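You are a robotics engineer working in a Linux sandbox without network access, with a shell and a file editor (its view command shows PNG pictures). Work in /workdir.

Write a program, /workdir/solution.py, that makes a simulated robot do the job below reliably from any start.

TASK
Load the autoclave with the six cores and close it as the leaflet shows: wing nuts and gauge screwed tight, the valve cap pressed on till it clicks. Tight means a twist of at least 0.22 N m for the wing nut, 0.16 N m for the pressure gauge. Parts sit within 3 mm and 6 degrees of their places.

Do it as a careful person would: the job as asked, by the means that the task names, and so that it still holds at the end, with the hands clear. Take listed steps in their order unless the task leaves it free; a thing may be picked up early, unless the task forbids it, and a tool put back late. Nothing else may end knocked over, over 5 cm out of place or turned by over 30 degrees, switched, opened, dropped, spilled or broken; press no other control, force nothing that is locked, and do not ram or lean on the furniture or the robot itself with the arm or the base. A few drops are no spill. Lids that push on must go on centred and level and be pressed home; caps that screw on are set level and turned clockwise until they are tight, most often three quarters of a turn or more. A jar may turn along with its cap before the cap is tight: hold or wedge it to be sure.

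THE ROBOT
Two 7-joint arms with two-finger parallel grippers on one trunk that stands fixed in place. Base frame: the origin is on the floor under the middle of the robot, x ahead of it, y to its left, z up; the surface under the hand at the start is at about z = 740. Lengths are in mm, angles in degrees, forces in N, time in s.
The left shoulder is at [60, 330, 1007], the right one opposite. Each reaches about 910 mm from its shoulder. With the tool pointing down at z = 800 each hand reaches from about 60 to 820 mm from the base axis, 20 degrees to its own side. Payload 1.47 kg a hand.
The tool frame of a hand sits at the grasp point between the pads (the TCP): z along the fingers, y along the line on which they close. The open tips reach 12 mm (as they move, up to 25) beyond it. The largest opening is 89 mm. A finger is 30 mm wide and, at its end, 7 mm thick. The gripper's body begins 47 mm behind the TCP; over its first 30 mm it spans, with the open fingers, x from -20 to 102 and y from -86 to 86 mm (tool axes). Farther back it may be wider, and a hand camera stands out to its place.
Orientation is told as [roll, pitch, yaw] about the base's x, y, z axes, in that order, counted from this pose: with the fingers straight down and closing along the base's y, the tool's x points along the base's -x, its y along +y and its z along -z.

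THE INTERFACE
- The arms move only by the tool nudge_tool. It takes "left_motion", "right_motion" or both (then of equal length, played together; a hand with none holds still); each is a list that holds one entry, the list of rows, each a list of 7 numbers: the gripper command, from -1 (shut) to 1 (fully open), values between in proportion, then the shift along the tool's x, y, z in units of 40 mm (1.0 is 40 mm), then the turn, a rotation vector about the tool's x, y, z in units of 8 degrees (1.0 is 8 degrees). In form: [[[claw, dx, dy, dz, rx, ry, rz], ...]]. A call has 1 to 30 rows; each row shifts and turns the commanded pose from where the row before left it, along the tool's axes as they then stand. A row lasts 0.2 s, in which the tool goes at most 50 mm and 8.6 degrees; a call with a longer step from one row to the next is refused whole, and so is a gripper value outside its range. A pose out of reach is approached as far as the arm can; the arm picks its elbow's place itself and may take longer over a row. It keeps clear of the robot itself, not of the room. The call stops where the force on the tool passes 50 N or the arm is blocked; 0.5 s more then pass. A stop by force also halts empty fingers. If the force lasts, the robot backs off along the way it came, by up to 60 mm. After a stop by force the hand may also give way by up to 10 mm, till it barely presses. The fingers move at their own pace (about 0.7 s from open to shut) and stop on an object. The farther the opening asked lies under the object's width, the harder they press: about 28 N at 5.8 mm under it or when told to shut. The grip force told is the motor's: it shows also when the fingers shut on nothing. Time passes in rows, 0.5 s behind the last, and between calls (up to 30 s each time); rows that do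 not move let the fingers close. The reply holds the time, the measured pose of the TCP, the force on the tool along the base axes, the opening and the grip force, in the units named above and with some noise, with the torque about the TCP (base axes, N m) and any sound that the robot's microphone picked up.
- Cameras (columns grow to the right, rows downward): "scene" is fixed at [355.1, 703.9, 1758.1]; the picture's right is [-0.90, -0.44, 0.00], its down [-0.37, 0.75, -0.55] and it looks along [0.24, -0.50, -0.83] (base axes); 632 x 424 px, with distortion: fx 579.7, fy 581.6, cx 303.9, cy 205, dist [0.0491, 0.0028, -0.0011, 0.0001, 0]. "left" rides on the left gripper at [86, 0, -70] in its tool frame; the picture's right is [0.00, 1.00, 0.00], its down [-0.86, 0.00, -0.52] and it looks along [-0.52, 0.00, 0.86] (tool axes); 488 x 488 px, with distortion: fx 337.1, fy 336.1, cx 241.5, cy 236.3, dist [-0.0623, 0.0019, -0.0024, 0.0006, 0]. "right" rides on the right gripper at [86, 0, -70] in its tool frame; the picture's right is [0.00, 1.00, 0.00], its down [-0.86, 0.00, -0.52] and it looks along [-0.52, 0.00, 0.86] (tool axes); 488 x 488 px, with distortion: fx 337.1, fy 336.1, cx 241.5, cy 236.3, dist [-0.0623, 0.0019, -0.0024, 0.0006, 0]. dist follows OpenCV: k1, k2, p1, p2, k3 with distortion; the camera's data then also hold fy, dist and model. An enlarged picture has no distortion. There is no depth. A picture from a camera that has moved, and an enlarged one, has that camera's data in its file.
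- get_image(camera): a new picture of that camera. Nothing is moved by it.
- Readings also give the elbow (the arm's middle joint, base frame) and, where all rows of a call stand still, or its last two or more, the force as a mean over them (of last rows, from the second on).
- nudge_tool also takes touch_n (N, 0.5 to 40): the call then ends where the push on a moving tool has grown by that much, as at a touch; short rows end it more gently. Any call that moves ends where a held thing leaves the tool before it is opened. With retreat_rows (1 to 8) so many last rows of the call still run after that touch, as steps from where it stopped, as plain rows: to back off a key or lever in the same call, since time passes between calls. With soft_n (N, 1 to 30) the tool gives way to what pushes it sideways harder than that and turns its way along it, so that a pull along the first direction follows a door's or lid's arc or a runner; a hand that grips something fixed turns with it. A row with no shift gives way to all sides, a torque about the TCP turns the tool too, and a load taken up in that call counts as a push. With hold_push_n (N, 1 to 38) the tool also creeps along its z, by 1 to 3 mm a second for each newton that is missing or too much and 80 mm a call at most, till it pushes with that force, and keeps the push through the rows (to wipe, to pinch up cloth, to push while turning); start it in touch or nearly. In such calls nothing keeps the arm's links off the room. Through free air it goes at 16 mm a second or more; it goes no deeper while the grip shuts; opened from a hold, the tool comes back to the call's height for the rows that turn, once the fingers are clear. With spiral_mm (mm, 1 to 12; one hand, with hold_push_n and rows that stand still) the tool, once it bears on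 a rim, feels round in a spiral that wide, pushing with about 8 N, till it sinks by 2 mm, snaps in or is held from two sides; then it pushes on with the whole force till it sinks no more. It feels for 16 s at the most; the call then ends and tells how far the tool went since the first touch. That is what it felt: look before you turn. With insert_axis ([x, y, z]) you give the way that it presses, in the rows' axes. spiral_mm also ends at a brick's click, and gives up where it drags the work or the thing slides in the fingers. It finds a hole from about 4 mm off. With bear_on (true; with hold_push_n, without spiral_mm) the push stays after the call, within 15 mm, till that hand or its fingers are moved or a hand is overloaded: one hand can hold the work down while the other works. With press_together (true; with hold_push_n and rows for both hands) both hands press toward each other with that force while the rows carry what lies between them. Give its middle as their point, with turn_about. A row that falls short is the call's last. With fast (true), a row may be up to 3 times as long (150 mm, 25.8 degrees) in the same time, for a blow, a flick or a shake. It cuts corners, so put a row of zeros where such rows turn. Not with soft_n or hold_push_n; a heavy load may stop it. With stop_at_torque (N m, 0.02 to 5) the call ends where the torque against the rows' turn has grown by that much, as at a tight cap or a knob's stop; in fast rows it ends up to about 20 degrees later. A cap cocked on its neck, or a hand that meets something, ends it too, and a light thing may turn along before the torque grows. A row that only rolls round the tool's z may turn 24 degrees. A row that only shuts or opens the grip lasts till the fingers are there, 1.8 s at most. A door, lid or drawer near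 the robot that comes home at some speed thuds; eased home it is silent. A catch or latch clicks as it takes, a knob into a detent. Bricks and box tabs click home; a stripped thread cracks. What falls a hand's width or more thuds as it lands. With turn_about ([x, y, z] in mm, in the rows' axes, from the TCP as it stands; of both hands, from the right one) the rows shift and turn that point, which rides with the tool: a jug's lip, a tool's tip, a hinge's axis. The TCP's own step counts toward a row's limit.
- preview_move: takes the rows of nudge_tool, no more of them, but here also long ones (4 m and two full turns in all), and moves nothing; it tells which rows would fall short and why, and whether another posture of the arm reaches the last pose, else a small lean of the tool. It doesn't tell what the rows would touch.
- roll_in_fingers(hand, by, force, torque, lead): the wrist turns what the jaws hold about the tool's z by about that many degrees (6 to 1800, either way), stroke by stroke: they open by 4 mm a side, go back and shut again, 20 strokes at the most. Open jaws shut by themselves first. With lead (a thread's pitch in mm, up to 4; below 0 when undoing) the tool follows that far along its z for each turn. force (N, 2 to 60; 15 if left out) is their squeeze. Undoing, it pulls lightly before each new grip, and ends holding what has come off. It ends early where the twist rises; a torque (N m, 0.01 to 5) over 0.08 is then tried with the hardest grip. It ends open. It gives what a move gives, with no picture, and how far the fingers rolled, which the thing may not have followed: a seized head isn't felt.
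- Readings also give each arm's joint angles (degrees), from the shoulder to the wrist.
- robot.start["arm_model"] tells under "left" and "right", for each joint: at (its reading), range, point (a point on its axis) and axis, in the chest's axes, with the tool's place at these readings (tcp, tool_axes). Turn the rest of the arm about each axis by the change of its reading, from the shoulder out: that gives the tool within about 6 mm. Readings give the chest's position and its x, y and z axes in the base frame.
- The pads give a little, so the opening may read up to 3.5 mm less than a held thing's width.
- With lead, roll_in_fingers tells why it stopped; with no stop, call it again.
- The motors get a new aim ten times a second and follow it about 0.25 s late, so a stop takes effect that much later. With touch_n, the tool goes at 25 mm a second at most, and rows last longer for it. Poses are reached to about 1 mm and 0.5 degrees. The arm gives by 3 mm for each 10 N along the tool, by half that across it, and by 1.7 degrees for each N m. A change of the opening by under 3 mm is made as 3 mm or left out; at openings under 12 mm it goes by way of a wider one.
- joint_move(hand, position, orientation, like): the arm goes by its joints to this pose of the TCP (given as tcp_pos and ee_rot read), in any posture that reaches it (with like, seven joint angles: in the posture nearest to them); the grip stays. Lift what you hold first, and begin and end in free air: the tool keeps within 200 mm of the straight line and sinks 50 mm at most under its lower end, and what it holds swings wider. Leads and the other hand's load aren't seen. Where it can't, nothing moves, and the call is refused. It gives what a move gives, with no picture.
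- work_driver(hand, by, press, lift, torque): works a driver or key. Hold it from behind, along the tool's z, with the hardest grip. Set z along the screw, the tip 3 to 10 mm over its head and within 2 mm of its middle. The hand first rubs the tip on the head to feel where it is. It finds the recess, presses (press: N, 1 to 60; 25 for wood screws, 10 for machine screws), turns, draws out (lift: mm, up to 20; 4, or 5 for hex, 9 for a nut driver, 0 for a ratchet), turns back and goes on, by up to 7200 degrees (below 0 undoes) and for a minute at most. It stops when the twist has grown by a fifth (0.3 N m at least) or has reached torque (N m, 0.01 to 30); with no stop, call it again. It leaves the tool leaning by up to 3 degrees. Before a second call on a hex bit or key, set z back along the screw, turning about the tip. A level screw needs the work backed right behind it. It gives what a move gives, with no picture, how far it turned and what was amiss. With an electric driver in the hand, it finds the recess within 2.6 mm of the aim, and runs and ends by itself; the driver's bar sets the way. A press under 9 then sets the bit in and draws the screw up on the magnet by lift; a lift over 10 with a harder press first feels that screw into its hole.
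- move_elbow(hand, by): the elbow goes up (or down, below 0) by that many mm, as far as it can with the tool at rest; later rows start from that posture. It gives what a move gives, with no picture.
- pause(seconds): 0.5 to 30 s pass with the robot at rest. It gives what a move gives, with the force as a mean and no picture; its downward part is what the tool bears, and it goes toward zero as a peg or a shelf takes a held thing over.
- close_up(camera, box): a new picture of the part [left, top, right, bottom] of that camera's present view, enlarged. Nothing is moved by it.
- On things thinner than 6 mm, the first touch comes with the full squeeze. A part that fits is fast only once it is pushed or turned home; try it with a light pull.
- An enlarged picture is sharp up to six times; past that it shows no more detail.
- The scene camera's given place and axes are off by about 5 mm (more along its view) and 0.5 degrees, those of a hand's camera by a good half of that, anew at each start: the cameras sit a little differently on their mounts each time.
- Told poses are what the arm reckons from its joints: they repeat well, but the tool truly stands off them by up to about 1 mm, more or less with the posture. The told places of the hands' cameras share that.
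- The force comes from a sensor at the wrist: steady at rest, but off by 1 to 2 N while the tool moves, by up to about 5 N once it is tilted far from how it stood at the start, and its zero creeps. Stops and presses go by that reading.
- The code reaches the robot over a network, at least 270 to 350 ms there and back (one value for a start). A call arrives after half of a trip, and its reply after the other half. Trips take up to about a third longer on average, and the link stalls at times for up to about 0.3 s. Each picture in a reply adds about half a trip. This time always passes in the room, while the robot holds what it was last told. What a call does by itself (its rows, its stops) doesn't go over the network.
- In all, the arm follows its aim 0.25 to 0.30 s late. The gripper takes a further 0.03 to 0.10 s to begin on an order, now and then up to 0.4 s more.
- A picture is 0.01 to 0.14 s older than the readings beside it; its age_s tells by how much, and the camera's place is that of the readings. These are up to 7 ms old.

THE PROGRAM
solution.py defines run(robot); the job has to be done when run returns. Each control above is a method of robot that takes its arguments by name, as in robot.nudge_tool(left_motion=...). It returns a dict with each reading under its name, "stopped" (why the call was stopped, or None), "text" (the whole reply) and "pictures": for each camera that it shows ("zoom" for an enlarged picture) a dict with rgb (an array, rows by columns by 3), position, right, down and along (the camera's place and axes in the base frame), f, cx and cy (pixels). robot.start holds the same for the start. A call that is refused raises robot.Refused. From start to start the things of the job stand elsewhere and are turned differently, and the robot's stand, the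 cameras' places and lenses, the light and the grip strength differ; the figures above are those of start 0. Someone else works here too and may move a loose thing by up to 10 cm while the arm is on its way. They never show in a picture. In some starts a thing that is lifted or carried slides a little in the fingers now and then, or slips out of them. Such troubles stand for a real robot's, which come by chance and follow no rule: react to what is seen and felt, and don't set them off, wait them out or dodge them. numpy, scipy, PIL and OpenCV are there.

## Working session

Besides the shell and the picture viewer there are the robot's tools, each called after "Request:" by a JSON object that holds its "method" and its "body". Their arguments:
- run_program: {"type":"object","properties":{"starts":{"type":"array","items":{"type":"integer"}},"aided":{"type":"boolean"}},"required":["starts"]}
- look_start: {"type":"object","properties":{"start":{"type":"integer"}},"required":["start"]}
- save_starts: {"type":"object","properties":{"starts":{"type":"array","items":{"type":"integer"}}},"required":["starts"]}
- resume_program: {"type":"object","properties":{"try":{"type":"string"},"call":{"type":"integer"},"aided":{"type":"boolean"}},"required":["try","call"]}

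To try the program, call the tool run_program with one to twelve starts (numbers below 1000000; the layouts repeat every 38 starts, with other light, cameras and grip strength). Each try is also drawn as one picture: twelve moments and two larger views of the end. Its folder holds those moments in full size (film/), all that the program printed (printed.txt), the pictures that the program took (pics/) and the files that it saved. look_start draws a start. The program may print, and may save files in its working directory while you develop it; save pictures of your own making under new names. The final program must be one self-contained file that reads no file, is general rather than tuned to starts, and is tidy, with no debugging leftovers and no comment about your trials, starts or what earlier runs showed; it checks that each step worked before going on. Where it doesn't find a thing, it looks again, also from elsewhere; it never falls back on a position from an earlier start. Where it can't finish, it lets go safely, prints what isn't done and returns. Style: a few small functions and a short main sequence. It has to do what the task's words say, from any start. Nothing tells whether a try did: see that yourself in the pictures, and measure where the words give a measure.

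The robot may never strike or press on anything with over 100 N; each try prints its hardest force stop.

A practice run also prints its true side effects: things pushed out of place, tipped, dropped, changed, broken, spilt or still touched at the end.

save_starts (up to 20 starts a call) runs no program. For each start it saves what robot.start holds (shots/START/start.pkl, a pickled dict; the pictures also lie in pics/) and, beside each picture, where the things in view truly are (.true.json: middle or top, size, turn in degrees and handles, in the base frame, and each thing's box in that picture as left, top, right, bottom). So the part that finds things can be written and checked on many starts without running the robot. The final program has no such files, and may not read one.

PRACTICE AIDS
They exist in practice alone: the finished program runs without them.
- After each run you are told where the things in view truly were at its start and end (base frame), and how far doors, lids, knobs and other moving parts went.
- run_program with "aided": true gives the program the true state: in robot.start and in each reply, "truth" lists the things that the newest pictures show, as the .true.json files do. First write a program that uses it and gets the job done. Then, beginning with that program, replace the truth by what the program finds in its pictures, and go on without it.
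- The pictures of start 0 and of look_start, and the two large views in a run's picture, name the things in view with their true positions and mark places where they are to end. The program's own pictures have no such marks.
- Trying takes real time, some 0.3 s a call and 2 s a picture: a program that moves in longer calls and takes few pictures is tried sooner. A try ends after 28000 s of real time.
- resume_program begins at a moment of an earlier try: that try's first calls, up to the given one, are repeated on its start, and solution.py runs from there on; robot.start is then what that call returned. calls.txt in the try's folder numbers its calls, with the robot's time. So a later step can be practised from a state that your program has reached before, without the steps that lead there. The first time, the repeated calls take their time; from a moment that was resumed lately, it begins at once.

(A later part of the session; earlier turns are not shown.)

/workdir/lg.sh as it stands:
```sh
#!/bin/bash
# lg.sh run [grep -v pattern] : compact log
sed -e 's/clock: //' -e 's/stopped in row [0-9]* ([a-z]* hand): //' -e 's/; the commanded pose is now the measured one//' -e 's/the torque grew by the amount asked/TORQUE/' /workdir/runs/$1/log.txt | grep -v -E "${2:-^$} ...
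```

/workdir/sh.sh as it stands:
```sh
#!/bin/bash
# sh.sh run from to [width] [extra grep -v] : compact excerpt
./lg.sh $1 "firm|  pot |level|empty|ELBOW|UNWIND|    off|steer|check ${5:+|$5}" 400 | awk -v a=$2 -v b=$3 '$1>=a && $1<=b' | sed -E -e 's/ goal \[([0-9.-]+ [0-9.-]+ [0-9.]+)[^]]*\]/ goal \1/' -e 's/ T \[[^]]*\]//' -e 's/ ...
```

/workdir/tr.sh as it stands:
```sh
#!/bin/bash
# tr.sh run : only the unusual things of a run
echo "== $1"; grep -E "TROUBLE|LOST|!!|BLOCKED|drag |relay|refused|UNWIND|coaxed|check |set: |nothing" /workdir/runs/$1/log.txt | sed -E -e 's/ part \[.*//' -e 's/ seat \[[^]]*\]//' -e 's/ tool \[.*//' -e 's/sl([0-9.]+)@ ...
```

Request:
{"method": "run_program", "body": {"starts": [20,21,22,23,24,25,26,27,122,131,132,116]}}

```text
start 20: the program ran to its end; ended at 3149 s after 1429 calls; force stops 0; side effects: none; picture: runs/060_start20/film.png
truly, at the start (base frame, mm): lower carrier middle [539.0, 158.0, 779.0], turned -85.0 degrees; core shelf middle [465.0, -64.0, 754.0], turned 102.0 degrees; concrete core middle [498.0, 281.0, 752.0], turned 76.0 degrees; concrete core middle [389.0, 27.0, 752.0], turned -167.0 degrees; concrete core middle [818.0, 9.0, 752.0], turned 72.0 degrees; concrete core middle [627.0, 62.0, 752.0], turned 17.0 degrees; concrete core middle [431.0, 150.0, 752.0], turned -131.0 degrees; concrete core middle [446.0, 319.0, 752.0], turned 20.0 degrees; red seal middle [625.0, 356.0, 744.0], turned -35.0 degrees; autoclave lid middle [644.0, -318.0, 760.0], turned -97.0 degrees; thick washer middle [435.0, -285.0, 757.0], turned -86.0 degrees; thick washer middle [439.0, -335.0, 757.0], turned -86.0 degrees; thick washer middle [443.0, -385.0, 757.0], turned -86.0 degrees; thick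 washer middle [446.0, -434.0, 757.0], turned -86.0 degrees; wing nut middle [760.0, -367.0, 748.0], turned 154.0 degrees; wing nut middle [383.0, -226.0, 748.0], turned 172.0 degrees
truly, at the end (base frame, mm): lower carrier middle [598.0, -91.0, 799.0], turned 29.0 degrees; core shelf middle [598.0, -91.0, 808.0], turned -90.0 degrees; concrete core middle [584.0, -66.0, 810.0], turned -87.0 degrees; concrete core middle [626.0, -91.0, 776.0], turned -116.0 degrees; concrete core middle [585.0, -116.0, 810.0], turned -23.0 degrees; concrete core middle [584.0, -114.0, 776.0], turned -129.0 degrees; concrete core middle [585.0, -67.0, 776.0], turned -41.0 degrees; concrete core middle [626.0, -90.0, 810.0], turned -82.0 degrees; red seal middle [597.0, -90.0, 844.0], turned -163.0 degrees; autoclave lid middle [598.0, -90.0, 868.0], turned -90.0 degrees; thick washer middle [644.0, -43.0, 856.0], turned -70.0 degrees; thick washer middle [551.0, -137.0, 856.0], turned -150.0 degrees; thick washer middle [550.0, -44.0, 856.0], turned 17.0 degrees; thick washer middle [644.0, -137.0, 856.0], turned -117.0 degrees; wing nut middle [645.0, -137.0, 870.0], turned 17.0 degrees; wing nut middle [645.0, -43.0, 870.0], turned 36.0 degrees
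The autoclave is loaded and closed.

start 21: the program ran to its end; ended at 3462 s after 1595 calls; force stops 0; side effects: none; picture: runs/060_start21/film.png
truly, at the start (base frame, mm): lower carrier middle [740.0, 404.0, 779.0], turned -164.0 degrees; core shelf middle [534.0, 270.0, 754.0], turned 105.0 degrees; concrete core middle [446.0, 213.0, 752.0], turned 172.0 degrees; concrete core middle [544.0, 138.0, 752.0], turned -156.0 degrees; concrete core middle [465.0, 54.0, 752.0], turned 3.0 degrees; concrete core middle [389.0, 353.0, 752.0], turned 138.0 degrees; concrete core middle [635.0, 160.0, 752.0], turned -164.0 degrees; concrete core middle [402.0, 282.0, 752.0], turned 33.0 degrees; red seal middle [584.0, 507.0, 744.0], turned -111.0 degrees; autoclave lid middle [752.0, -197.0, 760.0], turned 156.0 degrees; thick washer middle [433.0, -154.0, 757.0], turned -81.0 degrees; thick washer middle [441.0, -203.0, 757.0], turned -81.0 degrees; thick washer middle [448.0, -252.0, 757.0], turned -81.0 degrees; thick washer middle [456.0, -302.0, 757.0], turned -81.0 degrees; wing nut middle [757.0, 37.0, 748.0], turned 33.0 degrees; wing nut middle [527.0, -393.0, 748.0], turned 113.0 degrees
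truly, at the end (base frame, mm): lower carrier middle [599.0, 11.0, 799.0], turned 150.0 degrees; core shelf middle [599.0, 10.0, 808.0], turned -87.0 degrees; concrete core middle [627.0, 11.0, 810.0], turned 147.0 degrees; concrete core middle [626.0, 12.0, 776.0], turned -22.0 degrees; concrete core middle [583.0, 34.0, 810.0], turned -80.0 degrees; concrete core middle [585.0, 36.0, 776.0], turned 154.0 degrees; concrete core middle [585.0, -13.0, 776.0], turned 47.0 degrees; concrete core middle [587.0, -15.0, 810.0], turned 20.0 degrees; red seal middle [599.0, 9.0, 844.0], turned -43.0 degrees; autoclave lid middle [597.0, 10.0, 868.0], turned -90.0 degrees; thick washer middle [645.0, 57.0, 856.0], turned 91.0 degrees; thick washer middle [550.0, 56.0, 856.0], turned -164.0 degrees; thick washer middle [644.0, -37.0, 856.0], turned -131.0 degrees; thick washer middle [552.0, -38.0, 856.0], turned 159.0 degrees; wing nut middle [551.0, 57.0, 870.0], turned -74.0 degrees; wing nut middle [645.0, -37.0, 870.0], turned 170.0 degrees
The autoclave is loaded and closed.

start 22: the program ran to its end; ended at 3043 s after 1406 calls; force stops 0; side effects: none; picture: runs/060_start22/film.png
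truly, at the start (base frame, mm): lower carrier middle [557.0, 183.0, 779.0], turned 102.0 degrees; core shelf middle [709.0, -10.0, 754.0], turned -169.0 degrees; concrete core middle [423.0, 308.0, 752.0], turned -123.0 degrees; concrete core middle [397.0, 185.0, 752.0], turned -22.0 degrees; concrete core middle [341.0, 259.0, 752.0], turned 103.0 degrees; concrete core middle [480.0, 72.0, 752.0], turned 163.0 degrees; concrete core middle [391.0, 53.0, 752.0], turned 63.0 degrees; concrete core middle [453.0, 191.0, 752.0], turned 31.0 degrees; red seal middle [555.0, 384.0, 744.0], turned 154.0 degrees; autoclave lid middle [587.0, -246.0, 760.0], turned -5.0 degrees; thick washer middle [413.0, -234.0, 757.0], turned -90.0 degrees; thick washer middle [413.0, -284.0, 757.0], turned -90.0 degrees; thick washer middle [413.0, -334.0, 757.0], turned -90.0 degrees; thick washer middle [413.0, -384.0, 757.0], turned -90.0 degrees; wing nut middle [457.0, -371.0, 756.0], turned 64.0 degrees; wing nut middle [418.0, -188.0, 748.0], turned -35.0 degrees
truly, at the end (base frame, mm): lower carrier middle [549.0, -39.0, 799.0], turned 150.0 degrees; core shelf middle [549.0, -40.0, 808.0], turned 150.0 degrees; concrete core middle [535.0, -65.0, 810.0], turned -133.0 degrees; concrete core middle [576.0, -40.0, 810.0], turned -52.0 degrees; concrete core middle [535.0, -15.0, 810.0], turned -178.0 degrees; concrete core middle [535.0, -16.0, 776.0], turned -55.0 degrees; concrete core middle [578.0, -39.0, 776.0], turned -146.0 degrees; concrete core middle [535.0, -64.0, 776.0], turned 52.0 degrees; red seal middle [548.0, -40.0, 844.0], turned -142.0 degrees; autoclave lid middle [548.0, -39.0, 868.0], turned -90.0 degrees; thick washer middle [594.0, 7.0, 856.0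], turned -34.0 degrees; thick washer middle [501.0, 6.0, 856.0], turned 30.0 degrees; thick washer middle [595.0, -87.0, 856.0], turned -89.0 degrees; thick washer middle [502.0, -87.0, 856.0], turned -167.0 degrees; wing nut middle [501.0, -87.0, 870.0], turned 156.0 degrees; wing nut middle [595.0, 7.0, 870.0], turned -33.0 degrees
The autoclave is loaded and closed.

start 23: the program ran to its end; ended at 3525 s after 1580 calls; force stops 0; side effects: none; picture: runs/060_start23/film.png
truly, at the start (base frame, mm): lower carrier middle [581.0, 82.0, 779.0], turned 53.0 degrees; core shelf middle [414.0, 209.0, 754.0], turned -35.0 degrees; concrete core middle [336.0, 369.0, 752.0], turned 97.0 degrees; concrete core middle [484.0, 415.0, 752.0], turned 9.0 degrees; concrete core middle [408.0, 400.0, 752.0], turned 122.0 degrees; concrete core middle [432.0, 89.0, 752.0], turned -18.0 degrees; concrete core middle [287.0, 218.0, 752.0], turned -47.0 degrees; concrete core middle [298.0, 422.0, 752.0], turned 29.0 degrees; red seal middle [584.0, 266.0, 744.0], turned -157.0 degrees; autoclave lid middle [456.0, -276.0, 760.0], turned 179.0 degrees; thick washer middle [276.0, -241.0, 757.0], turned -94.0 degrees; thick washer middle [273.0, -291.0, 757.0], turned -94.0 degrees; thick washer middle [269.0, -340.0, 757.0], turned -94.0 degrees; thick washer middle [266.0, -390.0, 757.0], turned -94.0 degrees; wing nut middle [487.0, 86.0, 748.0], turned -79.0 degrees; wing nut middle [230.0, -266.0, 748.0], turned -120.0 degrees
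truly, at the end (base frame, mm): lower carrier middle [449.0, -39.0, 799.0], turned 150.0 degrees; core shelf middle [449.0, -39.0, 808.0], turned -89.0 degrees; concrete core middle [478.0, -39.0, 810.0], turned -113.0 degrees; concrete core middle [434.0, -15.0, 776.0], turned -98.0 degrees; concrete core middle [435.0, -15.0, 810.0], turned 172.0 degrees; concrete core middle [435.0, -64.0, 776.0], turned -15.0 degrees; concrete core middle [435.0, -64.0, 810.0], turned 78.0 degrees; concrete core middle [478.0, -40.0, 776.0], turned -169.0 degrees; red seal middle [448.0, -40.0, 844.0], turned 13.0 degrees; autoclave lid middle [447.0, -40.0, 868.0], turned -90.0 degrees; thick washer middle [494.0, 7.0, 856.0], turned -119.0 degrees; thick washer middle [402.0, -87.0, 856.0], turned 122.0 degrees; thick washer middle [400.0, 6.0, 856.0], turned 48.0 degrees; thick washer middle [495.0, -87.0, 856.0], turned -162.0 degrees; wing nut middle [401.0, 7.0, 870.0], turned 11.0 degrees; wing nut middle [495.0, 7.0, 870.0], turned -66.0 degrees
The autoclave is loaded and closed.

start 24: the program ran to its end; ended at 3159 s after 1447 calls; force stops 0; side effects: none; picture: runs/060_start24/film.png
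truly, at the start (base frame, mm): lower carrier middle [613.0, 145.0, 779.0], turned -78.0 degrees; core shelf middle [402.0, 59.0, 754.0], turned -17.0 degrees; concrete core middle [709.0, 95.0, 752.0], turned 14.0 degrees; concrete core middle [372.0, 411.0, 752.0], turned -70.0 degrees; concrete core middle [497.0, 220.0, 752.0], turned -4.0 degrees; concrete core middle [343.0, 294.0, 752.0], turned -40.0 degrees; concrete core middle [695.0, 36.0, 752.0], turned 28.0 degrees; concrete core middle [410.0, 322.0, 752.0], turned 162.0 degrees; red seal middle [620.0, 415.0, 744.0], turned -16.0 degrees; autoclave lid middle [754.0, -182.0, 760.0], turned 134.0 degrees; thick washer middle [407.0, -236.0, 757.0], turned -93.0 degrees; thick washer middle [404.0, -286.0, 757.0], turned -93.0 degrees; thick washer middle [401.0, -336.0, 757.0], turned -93.0 degrees; thick washer middle [399.0, -386.0, 757.0], turned -93.0 degrees; wing nut middle [414.0, -143.0, 748.0], turned -81.0 degrees; wing nut middle [477.0, -253.0, 756.0], turned 114.0 degrees
truly, at the end (base frame, mm): lower carrier middle [548.0, -41.0, 799.0], turned 30.0 degrees; core shelf middle [548.0, -42.0, 808.0], turned 149.0 degrees; concrete core middle [576.0, -41.0, 810.0], turned -22.0 degrees; concrete core middle [576.0, -40.0, 776.0], turned 21.0 degrees; concrete core middle [534.0, -64.0, 776.0], turned 141.0 degrees; concrete core middle [534.0, -66.0, 810.0], turned -52.0 degrees; concrete core middle [534.0, -17.0, 810.0], turned -56.0 degrees; concrete core middle [535.0, -17.0, 776.0], turned 106.0 degrees; red seal middle [547.0, -40.0, 844.0], turned 52.0 degrees; autoclave lid middle [548.0, -40.0, 868.0], turned -90.0 degrees; thick washer middle [595.0, 7.0, 856.0], turned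 -90.0 degrees; thick washer middle [501.0, 7.0, 856.0], turned 45.0 degrees; thick washer middle [501.0, -87.0, 856.0], turned -130.0 degrees; thick washer middle [595.0, -86.0, 856.0], turned 173.0 degrees; wing nut middle [501.0, 7.0, 870.0], turned -90.0 degrees; wing nut middle [501.0, -87.0, 870.0], turned 162.0 degrees
The autoclave is loaded and closed.

start 25: the program ran to its end; ended at 3319 s after 1479 calls; force stops 0; side effects: none; picture: runs/060_start25/film.png
truly, at the start (base frame, mm): lower carrier middle [628.0, 293.0, 779.0], turned -30.0 degrees; core shelf middle [457.0, 235.0, 754.0], turned 47.0 degrees; concrete core middle [390.0, 127.0, 752.0], turned -140.0 degrees; concrete core middle [466.0, 379.0, 752.0], turned -65.0 degrees; concrete core middle [384.0, 72.0, 752.0], turned 35.0 degrees; concrete core middle [738.0, 206.0, 752.0], turned 144.0 degrees; concrete core middle [347.0, 223.0, 752.0], turned 116.0 degrees; concrete core middle [372.0, 468.0, 752.0], turned 171.0 degrees; red seal middle [652.0, 435.0, 744.0], turned 92.0 degrees; autoclave lid middle [617.0, -200.0, 760.0], turned -92.0 degrees; thick washer middle [392.0, -139.0, 757.0], turned -92.0 degrees; thick washer middle [391.0, -189.0, 757.0], turned -92.0 degrees; thick washer middle [389.0, -239.0, 757.0], turned -92.0 degrees; thick washer middle [388.0, -289.0, 757.0], turned -92.0 degrees; wing nut middle [503.0, -137.0, 748.0], turned -177.0 degrees; wing nut middle [562.0, -370.0, 748.0], turned -63.0 degrees
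truly, at the end (base frame, mm): lower carrier middle [548.0, 61.0, 799.0], turned 32.0 degrees; core shelf middle [548.0, 61.0, 808.0], turned 30.0 degrees; concrete core middle [533.0, 36.0, 810.0], turned -122.0 degrees; concrete core middle [576.0, 63.0, 776.0], turned -169.0 degrees; concrete core middle [534.0, 37.0, 776.0], turned 65.0 degrees; concrete core middle [533.0, 86.0, 776.0], turned -123.0 degrees; concrete core middle [533.0, 86.0, 810.0], turned -43.0 degrees; concrete core middle [576.0, 61.0, 810.0], turned -96.0 degrees; red seal middle [548.0, 59.0, 844.0], turned -99.0 degrees; autoclave lid middle [548.0, 60.0, 868.0], turned -90.0 degrees; thick washer middle [502.0, 12.0, 856.0], turned 112.0 degrees; thick washer middle [595.0, 13.0, 856.0], turned -155.0 degrees; thick washer middle [594.0, 107.0, 856.0], turned 24.0 degrees; wing nut middle [501.0, 107.0, 870.0], turned -49.0 degrees; wing nut middle [595.0, 13.0, 870.0], turned 171.0 degrees; wing nut middle [595.0, 107.0, 870.0], turned -14.0 degrees
The autoclave is loaded and closed.

start 26: the program ran to its end; ended at 4389 s after 1875 calls; force stops 0; side effects: none; picture: runs/060_start26/film.png
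truly, at the start (base frame, mm): lower carrier middle [772.0, 123.0, 779.0], turned 116.0 degrees; core shelf middle [490.0, 82.0, 754.0], turned 33.0 degrees; concrete core middle [623.0, 231.0, 752.0], turned -139.0 degrees; concrete core middle [680.0, 284.0, 752.0], turned 165.0 degrees; concrete core middle [505.0, -25.0, 752.0], turned -143.0 degrees; concrete core middle [627.0, 332.0, 752.0], turned 148.0 degrees; concrete core middle [650.0, 109.0, 752.0], turned 45.0 degrees; concrete core middle [547.0, 209.0, 752.0], turned 100.0 degrees; red seal middle [777.0, 281.0, 744.0], turned 91.0 degrees; autoclave lid middle [702.0, -256.0, 760.0], turned 143.0 degrees; thick washer middle [503.0, -200.0, 757.0], turned -92.0 degrees; thick washer middle [501.0, -250.0, 757.0], turned -92.0 degrees; thick washer middle [500.0, -300.0, 757.0], turned -92.0 degrees; thick washer middle [498.0, -350.0, 757.0], turned -92.0 degrees; wing nut middle [802.0, -51.0, 748.0], turned -96.0 degrees; wing nut middle [439.0, -224.0, 748.0], turned -137.0 degrees
truly, at the end (base frame, mm): lower carrier middle [649.0, -39.0, 799.0], turned 30.0 degrees; core shelf middle [649.0, -39.0, 808.0], turned 151.0 degrees; concrete core middle [635.0, -64.0, 776.0], turned 82.0 degrees; concrete core middle [636.0, -63.0, 810.0], turned -56.0 degrees; concrete core middle [634.0, -14.0, 810.0], turned 50.0 degrees; concrete core middle [677.0, -38.0, 810.0], turned 40.0 degrees; concrete core middle [634.0, -16.0, 776.0], turned 171.0 degrees; concrete core middle [677.0, -40.0, 776.0], turned -6.0 degrees; red seal middle [647.0, -40.0, 844.0], turned 64.0 degrees; autoclave lid middle [647.0, -40.0, 868.0], turned -90.0 degrees; thick washer middle [602.0, -87.0, 856.0],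 turned 77.0 degrees; thick washer middle [695.0, -86.0, 856.0], turned -48.0 degrees; thick washer middle [694.0, 7.0, 856.0], turned -158.0 degrees; thick washer middle [601.0, 6.0, 856.0], turned -45.0 degrees; wing nut middle [601.0, -87.0, 870.0], turned -103.0 degrees; wing nut middle [695.0, 7.0, 869.0], turned 20.0 degrees
The autoclave is loaded and closed.

start 27: the program ran to its end; ended at 3210 s after 1456 calls; force stops 1, the hardest at 50 N; side effects: none; picture: runs/060_start27/film.png
truly, at the start (base frame, mm): lower carrier middle [525.0, 152.0, 779.0], turned -72.0 degrees; core shelf middle [327.0, 124.0, 754.0], turned 93.0 degrees; concrete core middle [236.0, 292.0, 752.0], turned 172.0 degrees; concrete core middle [377.0, 393.0, 752.0], turned 18.0 degrees; concrete core middle [631.0, -3.0, 752.0], turned -47.0 degrees; concrete core middle [482.0, 436.0, 752.0], turned 74.0 degrees; concrete core middle [305.0, 224.0, 752.0], turned -53.0 degrees; concrete core middle [413.0, 196.0, 752.0], turned 73.0 degrees; red seal middle [538.0, 305.0, 744.0], turned 174.0 degrees; autoclave lid middle [503.0, -253.0, 760.0], turned -128.0 degrees; thick washer middle [256.0, -139.0, 757.0], turned -87.0 degrees; thick washer middle [259.0, -189.0, 757.0], turned -87.0 degrees; thick washer middle [262.0, -239.0, 757.0], turned -87.0 degrees; thick washer middle [265.0, -289.0, 757.0], turned -87.0 degrees; wing nut middle [217.0, -395.0, 748.0], turned 69.0 degrees; wing nut middle [315.0, -70.0, 748.0], turned -26.0 degrees
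truly, at the end (base frame, mm): lower carrier middle [449.0, -41.0, 799.0], turned 30.0 degrees; core shelf middle [449.0, -41.0, 808.0], turned -92.0 degrees; concrete core middle [436.0, -65.0, 776.0], turned 156.0 degrees; concrete core middle [435.0, -16.0, 810.0], turned 40.0 degrees; concrete core middle [435.0, -16.0, 776.0], turned -27.0 degrees; concrete core middle [478.0, -42.0, 810.0], turned -175.0 degrees; concrete core middle [478.0, -42.0, 776.0], turned -138.0 degrees; red seal middle [448.0, -39.0, 844.0], turned 32.0 degrees; autoclave lid middle [447.0, -40.0, 868.0], turned -90.0 degrees; thick washer middle [495.0, -86.0, 856.0], turned -177.0 degrees; thick washer middle [402.0, 7.0, 856.0], turned 98.0 degrees; thick washer middle [402.0, -88.0, 856.0], turned 119.0 degrees; thick washer middle [494.0, 7.0, 856.0], turned -102.0 degrees; wing nut middle [401.0, -87.0, 870.0], turned -26.0 degrees; wing nut middle [495.0, 7.0, 870.0], turned -7.0 degrees; wing nut middle [401.0, 7.0, 870.0], turned 152.0 degrees
The autoclave is loaded and closed.

start 122: the program ran to its end; ended at 2988 s after 1399 calls; force stops 0; side effects: none; picture: runs/060_start122/film.png
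truly, at the start (base frame, mm): lower carrier middle [585.0, 128.0, 779.0], turned 3.0 degrees; core shelf middle [386.0, 127.0, 754.0], turned 115.0 degrees; concrete core middle [347.0, 234.0, 752.0], turned 177.0 degrees; concrete core middle [472.0, 252.0, 752.0], turned -65.0 degrees; concrete core middle [401.0, 302.0, 752.0], turned -17.0 degrees; concrete core middle [413.0, 386.0, 752.0], turned -114.0 degrees; concrete core middle [687.0, 124.0, 752.0], turned 30.0 degrees; concrete core middle [335.0, 314.0, 752.0], turned -166.0 degrees; red seal middle [649.0, 374.0, 744.0], turned -89.0 degrees; autoclave lid middle [525.0, -246.0, 760.0], turned -175.0 degrees; thick washer middle [337.0, -191.0, 757.0], turned -94.0 degrees; thick washer middle [333.0, -241.0, 757.0], turned -94.0 degrees; thick washer middle [329.0, -291.0, 757.0], turned -94.0 degrees; thick washer middle [326.0, -341.0, 757.0], turned -94.0 degrees; wing nut middle [392.0, -26.0, 748.0], turned -8.0 degrees; wing nut middle [685.0, -232.0, 748.0], turned 52.0 degrees
truly, at the end (base frame, mm): lower carrier middle [498.0, -40.0, 799.0], turned 30.0 degrees; core shelf middle [498.0, -41.0, 808.0], turned -90.0 degrees; concrete core middle [526.0, -41.0, 776.0], turned -34.0 degrees; concrete core middle [484.0, -65.0, 810.0], turned 134.0 degrees; concrete core middle [483.0, -17.0, 776.0], turned -10.0 degrees; concrete core middle [526.0, -40.0, 810.0], turned -19.0 degrees; concrete core middle [484.0, -17.0, 810.0], turned -54.0 degrees; concrete core middle [485.0, -64.0, 776.0], turned -162.0 degrees; red seal middle [498.0, -39.0, 844.0], turned 159.0 degrees; autoclave lid middle [498.0, -40.0, 868.0], turned -90.0 degrees; thick washer middle [451.0, 7.0, 856.0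], turned -28.0 degrees; thick washer middle [545.0, -86.0, 856.0], turned 172.0 degrees; thick washer middle [452.0, -87.0, 856.0], turned 114.0 degrees; thick washer middle [545.0, 7.0, 856.0], turned -137.0 degrees; wing nut middle [451.0, -87.0, 870.0], turned -86.0 degrees; wing nut middle [545.0, 7.0, 870.0], turned 104.0 degrees
The autoclave is loaded and closed.

start 131: the program ran to its end; ended at 3219 s after 1418 calls; force stops 0; side effects: none; picture: runs/060_start131/film.png
truly, at the start (base frame, mm): lower carrier middle [743.0, 12.0, 779.0], turned 0.0 degrees; core shelf middle [372.0, -52.0, 754.0], turned -45.0 degrees; concrete core middle [614.0, 487.0, 752.0], turned -127.0 degrees; concrete core middle [362.0, 340.0, 752.0], turned 166.0 degrees; concrete core middle [631.0, 161.0, 752.0], turned -150.0 degrees; concrete core middle [411.0, 489.0, 752.0], turned 97.0 degrees; concrete core middle [416.0, 160.0, 752.0], turned -145.0 degrees; concrete core middle [546.0, 458.0, 752.0], turned -94.0 degrees; red seal middle [516.0, 247.0, 744.0], turned 97.0 degrees; autoclave lid middle [641.0, -181.0, 760.0], turned 81.0 degrees; thick washer middle [395.0, -165.0, 757.0], turned -90.0 degrees; thick washer middle [395.0, -215.0, 757.0], turned -90.0 degrees; thick washer middle [395.0, -265.0, 757.0], turned -90.0 degrees; thick washer middle [395.0, -315.0, 757.0], turned -90.0 degrees; wing nut middle [492.0, -409.0, 748.0], turned -148.0 degrees; wing nut middle [708.0, -413.0, 748.0], turned -143.0 degrees
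truly, at the end (base frame, mm): lower carrier middle [550.0, 10.0, 799.0], turned 29.0 degrees; core shelf middle [550.0, 9.0, 808.0], turned 30.0 degrees; concrete core middle [578.0, 9.0, 810.0], turned -154.0 degrees; concrete core middle [536.0, 34.0, 810.0], turned -141.0 degrees; concrete core middle [536.0, -14.0, 810.0], turned -9.0 degrees; concrete core middle [579.0, 9.0, 776.0], turned -169.0 degrees; concrete core middle [535.0, -13.0, 776.0], turned -123.0 degrees; concrete core middle [537.0, 35.0, 776.0], turned -89.0 degrees; red seal middle [548.0, 9.0, 844.0], turned -81.0 degrees; autoclave lid middle [547.0, 10.0, 868.0], turned -90.0 degrees; thick washer middle [595.0, -36.0, 856.0], turned -116.0 degrees; thick washer middle [502.0, -37.0, 856.0], turned 67.0 degrees; thick washer middle [594.0, 57.0, 856.0], turned 141.0 degrees; thick washer middle [501.0, 56.0, 856.0], turned 22.0 degrees; wing nut middle [595.0, 57.0, 869.0], turned -89.0 degrees; wing nut middle [595.0, -37.0, 869.0], turned 5.0 degrees
The autoclave is loaded and closed.

start 132: the program ran to its end; ended at 3318 s after 1508 calls; force stops 0; side effects: none; picture: runs/060_start132/film.png
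truly, at the start (base frame, mm): lower carrier middle [744.0, 271.0, 779.0], turned 16.0 degrees; core shelf middle [578.0, 346.0, 754.0], turned -128.0 degrees; concrete core middle [471.0, 136.0, 752.0], turned -179.0 degrees; concrete core middle [504.0, 236.0, 752.0], turned 90.0 degrees; concrete core middle [667.0, 522.0, 752.0], turned 25.0 degrees; concrete core middle [533.0, 469.0, 752.0], turned -147.0 degrees; concrete core middle [741.0, 538.0, 752.0], turned 153.0 degrees; concrete core middle [459.0, 470.0, 752.0], turned -105.0 degrees; red seal middle [750.0, 425.0, 744.0], turned -91.0 degrees; autoclave lid middle [753.0, -138.0, 760.0], turned 83.0 degrees; thick washer middle [536.0, -31.0, 757.0], turned -82.0 degrees; thick washer middle [543.0, -80.0, 757.0], turned -82.0 degrees; thick washer middle [550.0, -130.0, 757.0], turned -82.0 degrees; thick washer middle [557.0, -179.0, 757.0], turned -82.0 degrees; wing nut middle [451.0, -54.0, 748.0], turned 76.0 degrees; wing nut middle [791.0, -314.0, 748.0], turned -35.0 degrees
truly, at the end (base frame, mm): lower carrier middle [649.0, 110.0, 799.0], turned 30.0 degrees; core shelf middle [650.0, 110.0, 808.0], turned -89.0 degrees; concrete core middle [678.0, 110.0, 776.0], turned -43.0 degrees; concrete core middle [635.0, 134.0, 810.0], turned -70.0 degrees; concrete core middle [634.0, 133.0, 776.0], turned 106.0 degrees; concrete core middle [678.0, 110.0, 810.0], turned -162.0 degrees; concrete core middle [636.0, 85.0, 810.0], turned 15.0 degrees; concrete core middle [635.0, 86.0, 776.0], turned 29.0 degrees; red seal middle [648.0, 110.0, 844.0], turned -83.0 degrees; autoclave lid middle [647.0, 110.0, 868.0], turned -90.0 degrees; thick washer middle [600.0, 156.0, 856.0],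 turned -164.0 degrees; thick washer middle [694.0, 63.0, 856.0], turned -111.0 degrees; thick washer middle [694.0, 157.0, 856.0], turned -119.0 degrees; thick washer middle [602.0, 63.0, 856.0], turned -68.0 degrees; wing nut middle [695.0, 157.0, 870.0], turned -8.0 degrees; wing nut middle [601.0, 157.0, 870.0], turned 34.0 degrees
The autoclave is loaded and closed.

start 116: the program ran to its end; ended at 3053 s after 1386 calls; force stops 0; side effects: none; picture: runs/060_start116/film.png
truly, at the start (base frame, mm): lower carrier middle [596.0, 151.0, 779.0], turned -146.0 degrees; core shelf middle [356.0, 168.0, 754.0], turned 64.0 degrees; concrete core middle [463.0, 391.0, 752.0], turned 59.0 degrees; concrete core middle [473.0, 214.0, 752.0], turned 146.0 degrees; concrete core middle [383.0, -19.0, 752.0], turned 167.0 degrees; concrete core middle [378.0, 406.0, 752.0], turned 138.0 degrees; concrete core middle [444.0, 499.0, 752.0], turned 161.0 degrees; concrete core middle [387.0, 340.0, 752.0], turned 52.0 degrees; red seal middle [588.0, 337.0, 744.0], turned 45.0 degrees; autoclave lid middle [720.0, -217.0, 760.0], turned -86.0 degrees; thick washer middle [349.0, -211.0, 757.0], turned -88.0 degrees; thick washer middle [351.0, -261.0, 757.0], turned -88.0 degrees; thick washer middle [352.0, -311.0, 757.0], turned -88.0 degrees; thick washer middle [354.0, -361.0, 757.0], turned -88.0 degrees; wing nut middle [464.0, -118.0, 748.0], turned 138.0 degrees; wing nut middle [560.0, -250.0, 748.0], turned -58.0 degrees
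truly, at the end (base frame, mm): lower carrier middle [499.0, 8.0, 799.0], turned -90.0 degrees; core shelf middle [499.0, 8.0, 808.0], turned 149.0 degrees; concrete core middle [527.0, 9.0, 776.0], turned -50.0 degrees; concrete core middle [485.0, 32.0, 810.0], turned -126.0 degrees; concrete core middle [484.0, -17.0, 810.0], turned 49.0 degrees; concrete core middle [484.0, -15.0, 776.0], turned 99.0 degrees; concrete core middle [526.0, 7.0, 810.0], turned -95.0 degrees; concrete core middle [485.0, 33.0, 776.0], turned -88.0 degrees; red seal middle [498.0, 11.0, 844.0], turned -56.0 degrees; autoclave lid middle [497.0, 10.0, 868.0], turned -90.0 degrees; thick washer middle [545.0, -36.0, 856.0], turned 170.0 degrees; thick washer middle [451.0, 57.0, 856.0], turned 45.0 degrees; thick washer middle [451.0, -37.0, 856.0], turned 45.0 degrees; thick washer middle [544.0, 57.0, 856.0], turned -62.0 degrees; wing nut middle [545.0, 57.0, 870.0], turned -12.0 degrees; wing nut middle [451.0, -37.0, 870.0], turned -150.0 degrees
The autoclave is loaded and closed.
```

```bash
cd /workdir; cp -r src src_run060; for s in 20 21 22 23 24 25 26 27 122 131 132 116; do ./tr.sh 060_start$s 130 | grep -v "UNWIND\|ELBOW\|relay\|heard: snap" | awk '!/tries:/ || NF>3'; done; ls runs/060_start20 | grep -v "jpg\|pkl"; ls runs/060_start20/film
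```

```text
== 060_start20
  tries: 65.3 65.1 -0.3
142 TROUBLE the jaws have missed the core
153 check core [27.6 -0.9 -80.7 sl0.0] 0.59
253 inspect core [389.03 26.57 752. ] nothing
== 060_start21
166 coaxed left [623.5 13.2 813.7 sl170.8] clock: 305.6
171 coaxed left [624.2 11.1 814.0 sl170.7] clock: 314.6
176 coaxed left [623.7 12.3 813.9 sl170.7] clock: 325.8
186 check core [28.0 2.1 -75.5 sl0.1] 0.59
244 coaxed right [589.3 37.2 814.2 sl171.3] clock: 469.1
249 coaxed right [589.9 36.6 813.9 sl171.3] clock: 478.9
254 coaxed right [591.1 37.1 814.1 sl171.0] clock: 488.8
325 TROUBLE the jaws have missed the shelf
354 !! heard: thud
354 BLOCKED [ 14. 24.4 8.6 92. -3.9 63.8 -121.7] left [606.6 119.6 924.5 sl179.9] clock: 688.8 heard: thud stopped in row 11 (left
355 TROUBLE the hand's move was cut short
  tries: 22.0 24.7 0.4
== 060_start22
  tries: 17.6 17.9 17.8 17.5 2.9
636 check washer [-46.7 -47.0 14.5 sl0.2] 0.65
1093 check wing nut [46.5 -46.5 25.8 sl0.4] 0.64
1344 TROUBLE the jaws have missed the valve cap
1355 check valve cap [0.1 -36.8 30.2 sl0.2] 0.08
== 060_start23
  tries: 18.1 18.1 2.6
570 check washer [-47.1 46.8 13.8 sl0.1] 0.62
952 check wing nut [-46.8 -46.4 26.8 sl0.3] 0.55
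1062 !! heard: thud
1062 BLOCKED [ 20.8 32.8 30.6 84.9 -17.4 67.3 -13.8] left [498.4 -91.1 916.2 sl179.8] clock: 2328.5 heard: thud stopped in row 8 (
1063 TROUBLE the hand's move was cut short
1075 check wing nut [48.1 -49.1 24.7 sl0.0] 0.3
1085 inspect wing nut [498.8 -91.2 915.7] nothing
1088 inspect wing nut [ 563.75 -127.87 748. ] nothing
1093 inspect wing nut [426.97 241.65 747.23] nothing
1104 inspect wing nut [235.95 -0.09 740. ] nothing
1109 inspect wing nut [912. -77. 740.] nothing
1114 inspect wing nut [933.09 112.5 740. ] nothing
  tries: 11.6 12.1 11.6 0.2
== 060_start24
172 !! heard: thud
172 BLOCKED [ 9.7 28.6 25.6 89.7 -15.4 74.4 -11.7] left [546.5 65.0 907.7 sl170.1] clock: 314.1 heard: thud stopped in row 12 (lef
173 TROUBLE the hand's move was cut short
184 check core [-13.9 23.5 -84.3 sl0.1] 0.5
297 !! heard: thud
297 BLOCKED [ 7.5 3.8 31.1 120.3 -2.4 56.5 -58.9] left [432.6 38.6 924.8 sl179.9] clock: 572.3 heard: thud stopped in row 5 (left 
298 TROUBLE the hand's move was cut short
476 BLOCKED [ 28.4 36.8 -30.2 98.2 23. 51.3 -0.4] left [645.1 299.0 808.6 sl179.8] clock: 935.8 stopped in row 6 (left hand): the 
477 TROUBLE the hand's move was cut short
488 check seal [1.2 2.3 -6.8 sl8.4] 0.36
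  tries: 6.7 6.8 -0.2
1008 !! heard: thud
1008 BLOCKED [ 21.4 13.9 13.3 110.6 -13.9 85.6 -63. ] right [414.6 -150.9 901.9 sl148.8] clock: 2149.3 heard: thud stopped in row 
1009 TROUBLE the hand's move was cut short
1020 check wing nut [50.6 -47.0 23.9 sl0.1] 0.29
1303 TROUBLE the gauge did not come up
1314 check gauge [-1.4 -0.6 47.7 sl0.1] 0.21
  tries: 49.4 11.6 12.1 0.6
== 060_start25
172 coaxed left [575.9 61.5 814.1 sl170.7] clock: 316.1
177 coaxed left [575.0 62.8 814.0 sl171.1] clock: 326.5
182 coaxed left [575.6 61.4 814.3 sl170.8] clock: 336.6
192 check core [29.4 3.0 -75.6 sl0.0] 0.61
239 coaxed right [540.8 87.1 814.6 sl171.2] clock: 466.1
244 coaxed right [541.8 84.5 814.0 sl171.5] clock: 476.2
248 coaxed right [541.6 85.8 814.4 sl171.1] clock: 485.3
  tries: 48.6 42.7 44.9 0.8
700 check washer [-47.0 -46.1 14.5 sl0.0] 0.62
1283 inspect gauge [308.01 487.36 775.5 ] nothing
1291 inspect gauge [ 314.07 -598.43 775.5 ] nothing
1294 inspect gauge [ 401.05 -335.77 775.5 ] nothing
1299 inspect gauge [637. 20. 740.] nothing
  tries: 11.1 12.6 12.0 1.0
== 060_start26
464 BLOCKED [ 14.2 57.7 -10.8 56.2 10. 66.5 10.6] left [749.2 225.7 809.1 sl179.7] clock: 924.4 stopped in row 5 (left hand): the 
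465 TROUBLE the hand's move was cut short
476 check seal [0.1 -3.2 -9.4 sl8.5] 0.37
1149 inspect wing nut [799.27 -51.41 747.23] nothing
1183 BLOCKED [ -49.6 80.1 64.9 68.3 -5.5 78.3 -100.8] right [663.2 -297.2 817.6 sl117.1] clock: 2797.5 stopped in row 15 (right ha
1184 TROUBLE the hand's move was cut short
1197 check wing nut [48.2 -44.2 23.3 sl0.2] 0.35
1618 TROUBLE the gauge did not come up
1629 check gauge [-2.4 -0.3 48.5 sl0.3] 0.25
1710 TROUBLE the valve cap did not come up
1721 check valve cap [-0.2 -36.1 26.3 sl0.1] 0.13
1815 refused [330.0 -480.0 1020.0 sl180.0] [ 101.2 37.9 -111.7 142.5 -42.5 15.3 92.6] it found no way there; nothing moved
1817 refused [330.0 -480.0 1020.0 sl180.0] [ 115.6 20.3 -131.8 131.2 -23. 54.8 50.9] it found no way there; nothing moved
1819 refused [330.0 -480.0 1020.0 sl180.0] [ 115.7 13. -136.2 121. -14. 78.3 30.8] it found no way there; nothing moved
1821 refused [330.0 -480.0 1020.0 sl180.0] [ 113. 7.1 -136.7 114.8 -8. 92.1 18.7] it found no way there; nothing moved
1823 refused [330.0 -480.0 1020.0 sl180.0] [ 110.4 3.7 -137.2 112.2 -2.4 99.3 9.7] it found no way there; nothing moved
1825 refused [330.0 -480.0 1020.0 sl180.0] [ 108.1 2. -137.8 111.4 2.6 103.4 2.7] it found no way there; nothing moved
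1827 refused [330.0 -480.0 1020.0 sl180.0] [ 106. 1.1 -138.2 111.7 6.7 105.8 -2.4] it found no way there; nothing moved
1829 refused [330.0 -480.0 1020.0 sl180.0] [ 104.4 0.6 -138.5 112.1 9.7 107.5 -6.1] it found no way there; nothing moved
1831 refused [330.0 -480.0 1020.0 sl180.0] [ 102.9 0.7 -138.8 113. 12.2 108.3 -9.2] it found no way there; nothing moved
1833 refused [330.0 -480.0 1020.0 sl180.0] [ 101.8 0.8 -139. 113.9 13.9 109.1 -11. ] it found no way there; nothing moved
== 060_start27
  tries: 2.5 3.2 0.6
873 inspect wing nut [ 548.44 -130.78 748. ] nothing
960 inspect wing nut [348.09 155.07 747.23] nothing
1265 TROUBLE something is in the way of the gauge
1279 check gauge [0.2 -0.1 43.8 sl0.5] 0.22
  tries: -0.5 3.0 3.7 -0.3
  tries: 12.0 11.5 11.4 0.5
== 060_start122
  tries: 7.6 8.1 8.2 8.1 1.6
  tries: 6.7 6.7 -0.3
  tries: 11.9 12.0 11.7 13.9 1.0
== 060_start131
165 coaxed left [573.8 7.5 814.1 sl171.1] clock: 320.9
169 coaxed left [573.6 6.8 813.6 sl170.9] clock: 330.1
173 coaxed left [572.7 6.9 813.4 sl171.5] clock: 339.4
183 check core [30.1 -1.1 -75.8 sl0.2] 0.58
624 check washer [-46.7 -45.9 14.6 sl0.2] 0.57
  tries: 6.4 6.6 -0.3
  tries: 0.2 2.8 -1.4
== 060_start132
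300 TROUBLE the jaws have missed the core
311 check core [29.3 0.4 -51.4 sl0.0] 0.55
357 inspect core [415.6 592.86 754. ] nothing
1369 inspect valve cap [412.6 675.86 753. ] nothing
1373 inspect valve cap [635.37 8.24 753. ] nothing
1382 inspect valve cap [612.98 747.74 740. ] nothing
1385 inspect valve cap [884.96 718.24 740. ] nothing
== 060_start116
169 TROUBLE the jaws have missed the core
182 check core [-13.9 22.0 -85.9 sl0.1] 0.51
373 inspect core [258.81 407.41 754. ] nothing
961 refused [330.0 -480.0 1020.0 sl180.0] [-111.8 35.5 109.2 153. -28.9 -7.9 -15.2] it found no way there; nothing moved
963 refused [330.0 -480.0 1020.0 sl180.0] [-129.6 32.6 130.5 132. -24.2 60.2 -1.9] it found no way there; nothing moved
965 refused [330.0 -480.0 1020.0 sl180.0] [-126.2 19.4 125.1 118.6 -15.2 88.3 -0.7] it found no way there; nothing moved
967 refused [330.0 -480.0 1020.0 sl180.0] [-126.5 8.9 120.4 113.7 -12.4 99.8 1. ] it found no way there; nothing moved
969 refused [330.0 -480.0 1020.0 sl180.0] [-126.9 6.4 118.3 113.6 -14.3 103.9 6.9] it found no way there; nothing moved
971 refused [330.0 -480.0 1020.0 sl180.0] [-127.1 6.9 117.4 114.7 -16.8 106. 12.6] it found no way there; nothing moved
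973 refused [330.0 -480.0 1020.0 sl180.0] [-130.9 6.3 120.1 115.6 -17.8 107.5 16.1] it found no way there; nothing moved
975 refused [330.0 -480.0 1020.0 sl180.0] [-130.8 5.9 119.1 116.1 -18.4 109. 18. ] it found no way there; nothing moved
977 refused [330.0 -480.0 1020.0 sl180.0] [-130.7 6.5 118.6 116.7 -19. 110. 20.3] it found no way there; nothing moved
979 refused [330.0 -480.0 1020.0 sl180.0] [-130.5 7. 118.2 117.2 -19.4 110.6 22. ] it found no way there; nothing moved
  tries: 5.6 6.6 0.4
  tries: 4.4 1.2 2.2
calls.txt
film
film.png
log.txt
pics
printed.txt
solution.py
00_0s.png
01_78s.png
02_137s.png
03_276s.png
04_539s.png
05_828s.png
06_1023s.png
07_1402s.png
08_1925s.png
09_2496s.png
10_2767s.png
11_3149s.png
```

```bash
cd /workdir && python3 -c "
from PIL import Image;print(Image.open('runs/060_start20/film.png').size, Image.open('runs/060_start20/film/11_3149s.png').size)"; ./sh.sh 060_start27 1245 1300 220; grep -n "force" runs/060_start27/calls.txt | grep -i "stop" | head; tail -5 runs/060_start27/calls.txt | cut -c1-250
```

```text
(1280, 1000) (640, 400)
1245 twist 0.42 [0.08 0. 0.35] 4.9
1246 twist 0.42 [ 0.11 -0.05 0.39] 4.9
1246 crept 124 [ 0.11 -0.05 0.39] 4.9
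1247 creep right [494.1 -86.1 899.0 sl179.7@29 hx73.9] w 4.5 F [-0.9 -0.4 -0.8] 2763.8 TORQUE
1248 twist 0.42 [ 0.07 -0.04 0.29] 4.9
1249 twist 0.42 [-0.05 -0.04 0.46] 4.9
1249 stroke 51 z 19.00 right [494.1 -86.1 899.0 sl179.6@39 hx72.6] w 4.9 F [-0.1 -0.48 -1.2 ] 2766.7
1249 screwed wing nut True [46.7 -46.7 19.0 sl0.0@0 hx71.6] to go 0
1253 inspect gauge [ 744.44 -188.78 751. ] score 0.81 [778.9 -188.8 751.0 sl90.0@180 hx-90.0]
1256 fit [779.4 -191.2 750.0 sl89.9@175 hx-95.1] 0.75
1256 plan gauge left cost 1.54 of 100 relay [540.0 -275.0 740.0 sl0.0@0 hx0.0] tool [723.4 -186.2 765.9 sl122.1@-5 hx-5.1] in part [0.0 -15.8 56.3 sl148.0@90 hx-90.0]
1262 hover [779.3 -190.9 750.4 sl90.0@174 hx-95.5] 0.79
1265 miss [ 6.93 -4.86 24.57]
1265 down left [730.3 -190.5 790.8 sl120.9@-6 hx-2.7] w 62.3 F [-0.9 0.3 0.4] 2811.5 the left wrist leant on something, up to 31 N the arm was blocked (hand on something outside)
1265 TROUBLE something is in the way of the gauge
1283 inspect gauge [ 730.3 -190.5 790.8] score 0.81 [779.8 -188.5 751.0 sl90.0@180 hx-90.0]
1286 fit [779.4 -190.9 750.1 sl89.8@175 hx-95.1] 0.76
1286 plan gauge right cost 1.99 of 90 relay [525.0 -230.0 740.0 sl0.0@0 hx0.0] tool [727.2 -181.2 767.8 sl135.1@-41 hx-41.0] in part [5.0 -17.5 52.9 sl124.9@120 hx-120.4]
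1289 hover [778.7 -191.4 749.8 sl89.6@175 hx-95.4] 0.79
1293 miss [ 0.02 0.54 -0.6 ]
1294 shut right [726.6 -180.9 767.5 sl134.9@-41 hx-41.5] err [ 0.12 0.64 -0.2 ] w 49.3 F [-0.21 -0.4 -1.14] 2882.0
1298 in hand [18.4 -27.6 45.6 sl126.3@132 hx-116.4] 0.9
1452 3201.9 s nudge_tool
1453 3203.6 s nudge_tool
1454 3205.7 s nudge_tool
1455 3207.0 s nudge_tool
1456 3209.7 s joint_move
```

```bash
cd /workdir && ./sh.sh 060_start26 1120 1260 230 | grep -v stroke | head -50
```

```text
1143 screwed wing nut False [-47.0 -46.6 19.2 sl0.0@0 hx59.8] to go 60
1149 inspect wing nut [799.27 -51.41 747.23] nothing
1152 inspect wing nut [ 840.08 -281.09 748. ] score 0.82 [836.6 -291.6 748.0 sl90.0@60 hx150.0]
1155 fit [838.2 -293.1 748.2 sl90.3@67 hx157.0] 0.9
1155 shove wing nut 10.13 right [843.1 -283.2 769.5 sl161.0@-10 hx-10.0] [-75. 0. 0.] 14.0 53.13
1160 miss [-0.05 0.57 0.48]
1162 shoved right [768.1 -282.8 770.0 sl161.0@-10 hx-10.0] err [-0.05 0.37 0.48] w 21.6 F [ 0. -0.5 3.2] 2749.5
1169 inspect wing nut [ 782.44 -283.04 748.18] score 0.82 [761.7 -282.8 748.0 sl90.0@45 hx135.0]
1172 fit [762.8 -284.6 748.4 sl90.7@50 hx140.5] 0.85
1172 plan wing nut right cost 1.63 of 18 relay [660.0 -290.0 740.0 sl0.0@0 hx0.0] tool [776.2 -263.8 766.3 sl170.4@-44 hx50.3] in part [2.9 -18.2 24.4 sl90.0@98 hx51.7]
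1175 hover [762.8 -284.2 748.2 sl90.2@51 hx141.2] 0.77
1179 miss [ 0.34 -0.87 1. ]
1181 shut right [776.2 -262.7 767.6 sl170.5@-44 hx50.3] err [0.04 0.63 2.41] w 38.1 F [-2.65 0.36 4.7 ] 2791.9
1183 !! the held thing left the tool
1183 BLOCKED [ -49.6 80.1 64.9 68.3 -5.5 78.3 -100.8] right [663.2 -297.2 817.6 sl117.1@100 hx89.4] w 0.0 F [ 0.3 -0.2 -0.3] 2797.5 the held thing left the tool
1184 TROUBLE the hand's move was cut short
1200 inspect wing nut [ 662.8 -297.5 817.7] score 0.81 [602.8 -266.4 748.0 sl90.0@90 hx180.0]
1203 inspect wing nut [ 602.8 -255.5 748. ] score 0.84 [601.8 -266.4 748.0 sl90.0@90 hx180.0]
1206 fit [599.6 -267.3 748.6 sl90.5@82 hx172.2] 0.86
1206 plan wing nut right cost 1.49 of 6 relay [660.0 -290.0 748.0 sl90.0@144 hx-126.2] tool [598.7 -255.9 768.0 sl172.3@-12 hx-7.9] in part [3.6 -19.3 11.0 sl90.0@100 hx10.0]
1209 hover [599.5 -267.5 748.3 sl90.2@82 hx172.1] 0.82
1213 miss [-0.31 0.39 0.04]
1214 shut right [598.2 -255.8 767.7 sl172.2@-11 hx-7.6] err [-0.41 0.29 -0.06] w 21.9 F [-0.85 -0.33 0.17] 2865.8
1218 in hand [0.6 10.8 19.7 sl90.0@-91 hx-0.8] 0.9
1221 miss [-0.14 0.71 -0.2 ]
1224 miss [ 0.06 -0.39 5.75]
1224 set: rise 0.2 gap 0.8 part [659.5 -291.0 748.7 sl89.8@144 hx53.8] goal 660.0 -290.0 748.0 right [652.6 -282.3 768.2 sl170.1@-127 hx53.1] w 21.9 F [-0.8 0. 1. ] 2884.4 TOUCH
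1231 inspect wing nut [ 651.16 -283.54 748. ] score 0.79 [661.6 -287.0 748.0 sl90.0@150 hx-120.0]
1234 fit [660.8 -289.2 748.2 sl90.3@144 hx-126.5] 0.91
1234 plan wing nut right cost 2.25 of 20 relay [660.0 -290.0 740.0 sl0.0@0 hx0.0] tool [646.8 -275.3 766.1 sl170.5@-125 hx143.6] in part [-2.8 -18.0 19.4 sl90.0@82 hx78.4]
1237 hover [660.7 -289.5 748.1 sl89.9@143 hx-127.3] 0.81
1241 miss [-0.58 -0.64 0.84]
1243 shut right [646.9 -274.9 767.5 sl170.7@-123 hx144.1] err [0.12 0.56 2.27] w 38.1 F [-0.47 1.11 4.13] 2929.6
1247 in hand [-20.0 -0.4 19.8 sl90.3@3 hx92.9] 0.75
1250 miss [-0.16 -0.39 -0.19]
1252 miss [1.34 0.41 5.23]
1252 set: rise -2.8 gap 0.2 part [661.5 -290.6 743.5 sl27.6@90 hx0.0] goal 660.0 -290.0 743.4 right [657.7 -298.5 770.3 sl117.5@80 hx96.4] w 38.1 F [ 0.5 -0.8 0. ] 2947.2 TOUCH
1260 inspect wing nut [ 660. -285.03 753.12] score 0.55 [662.0 -291.0 761.9 sl180.0@-90 hx0.0]
```

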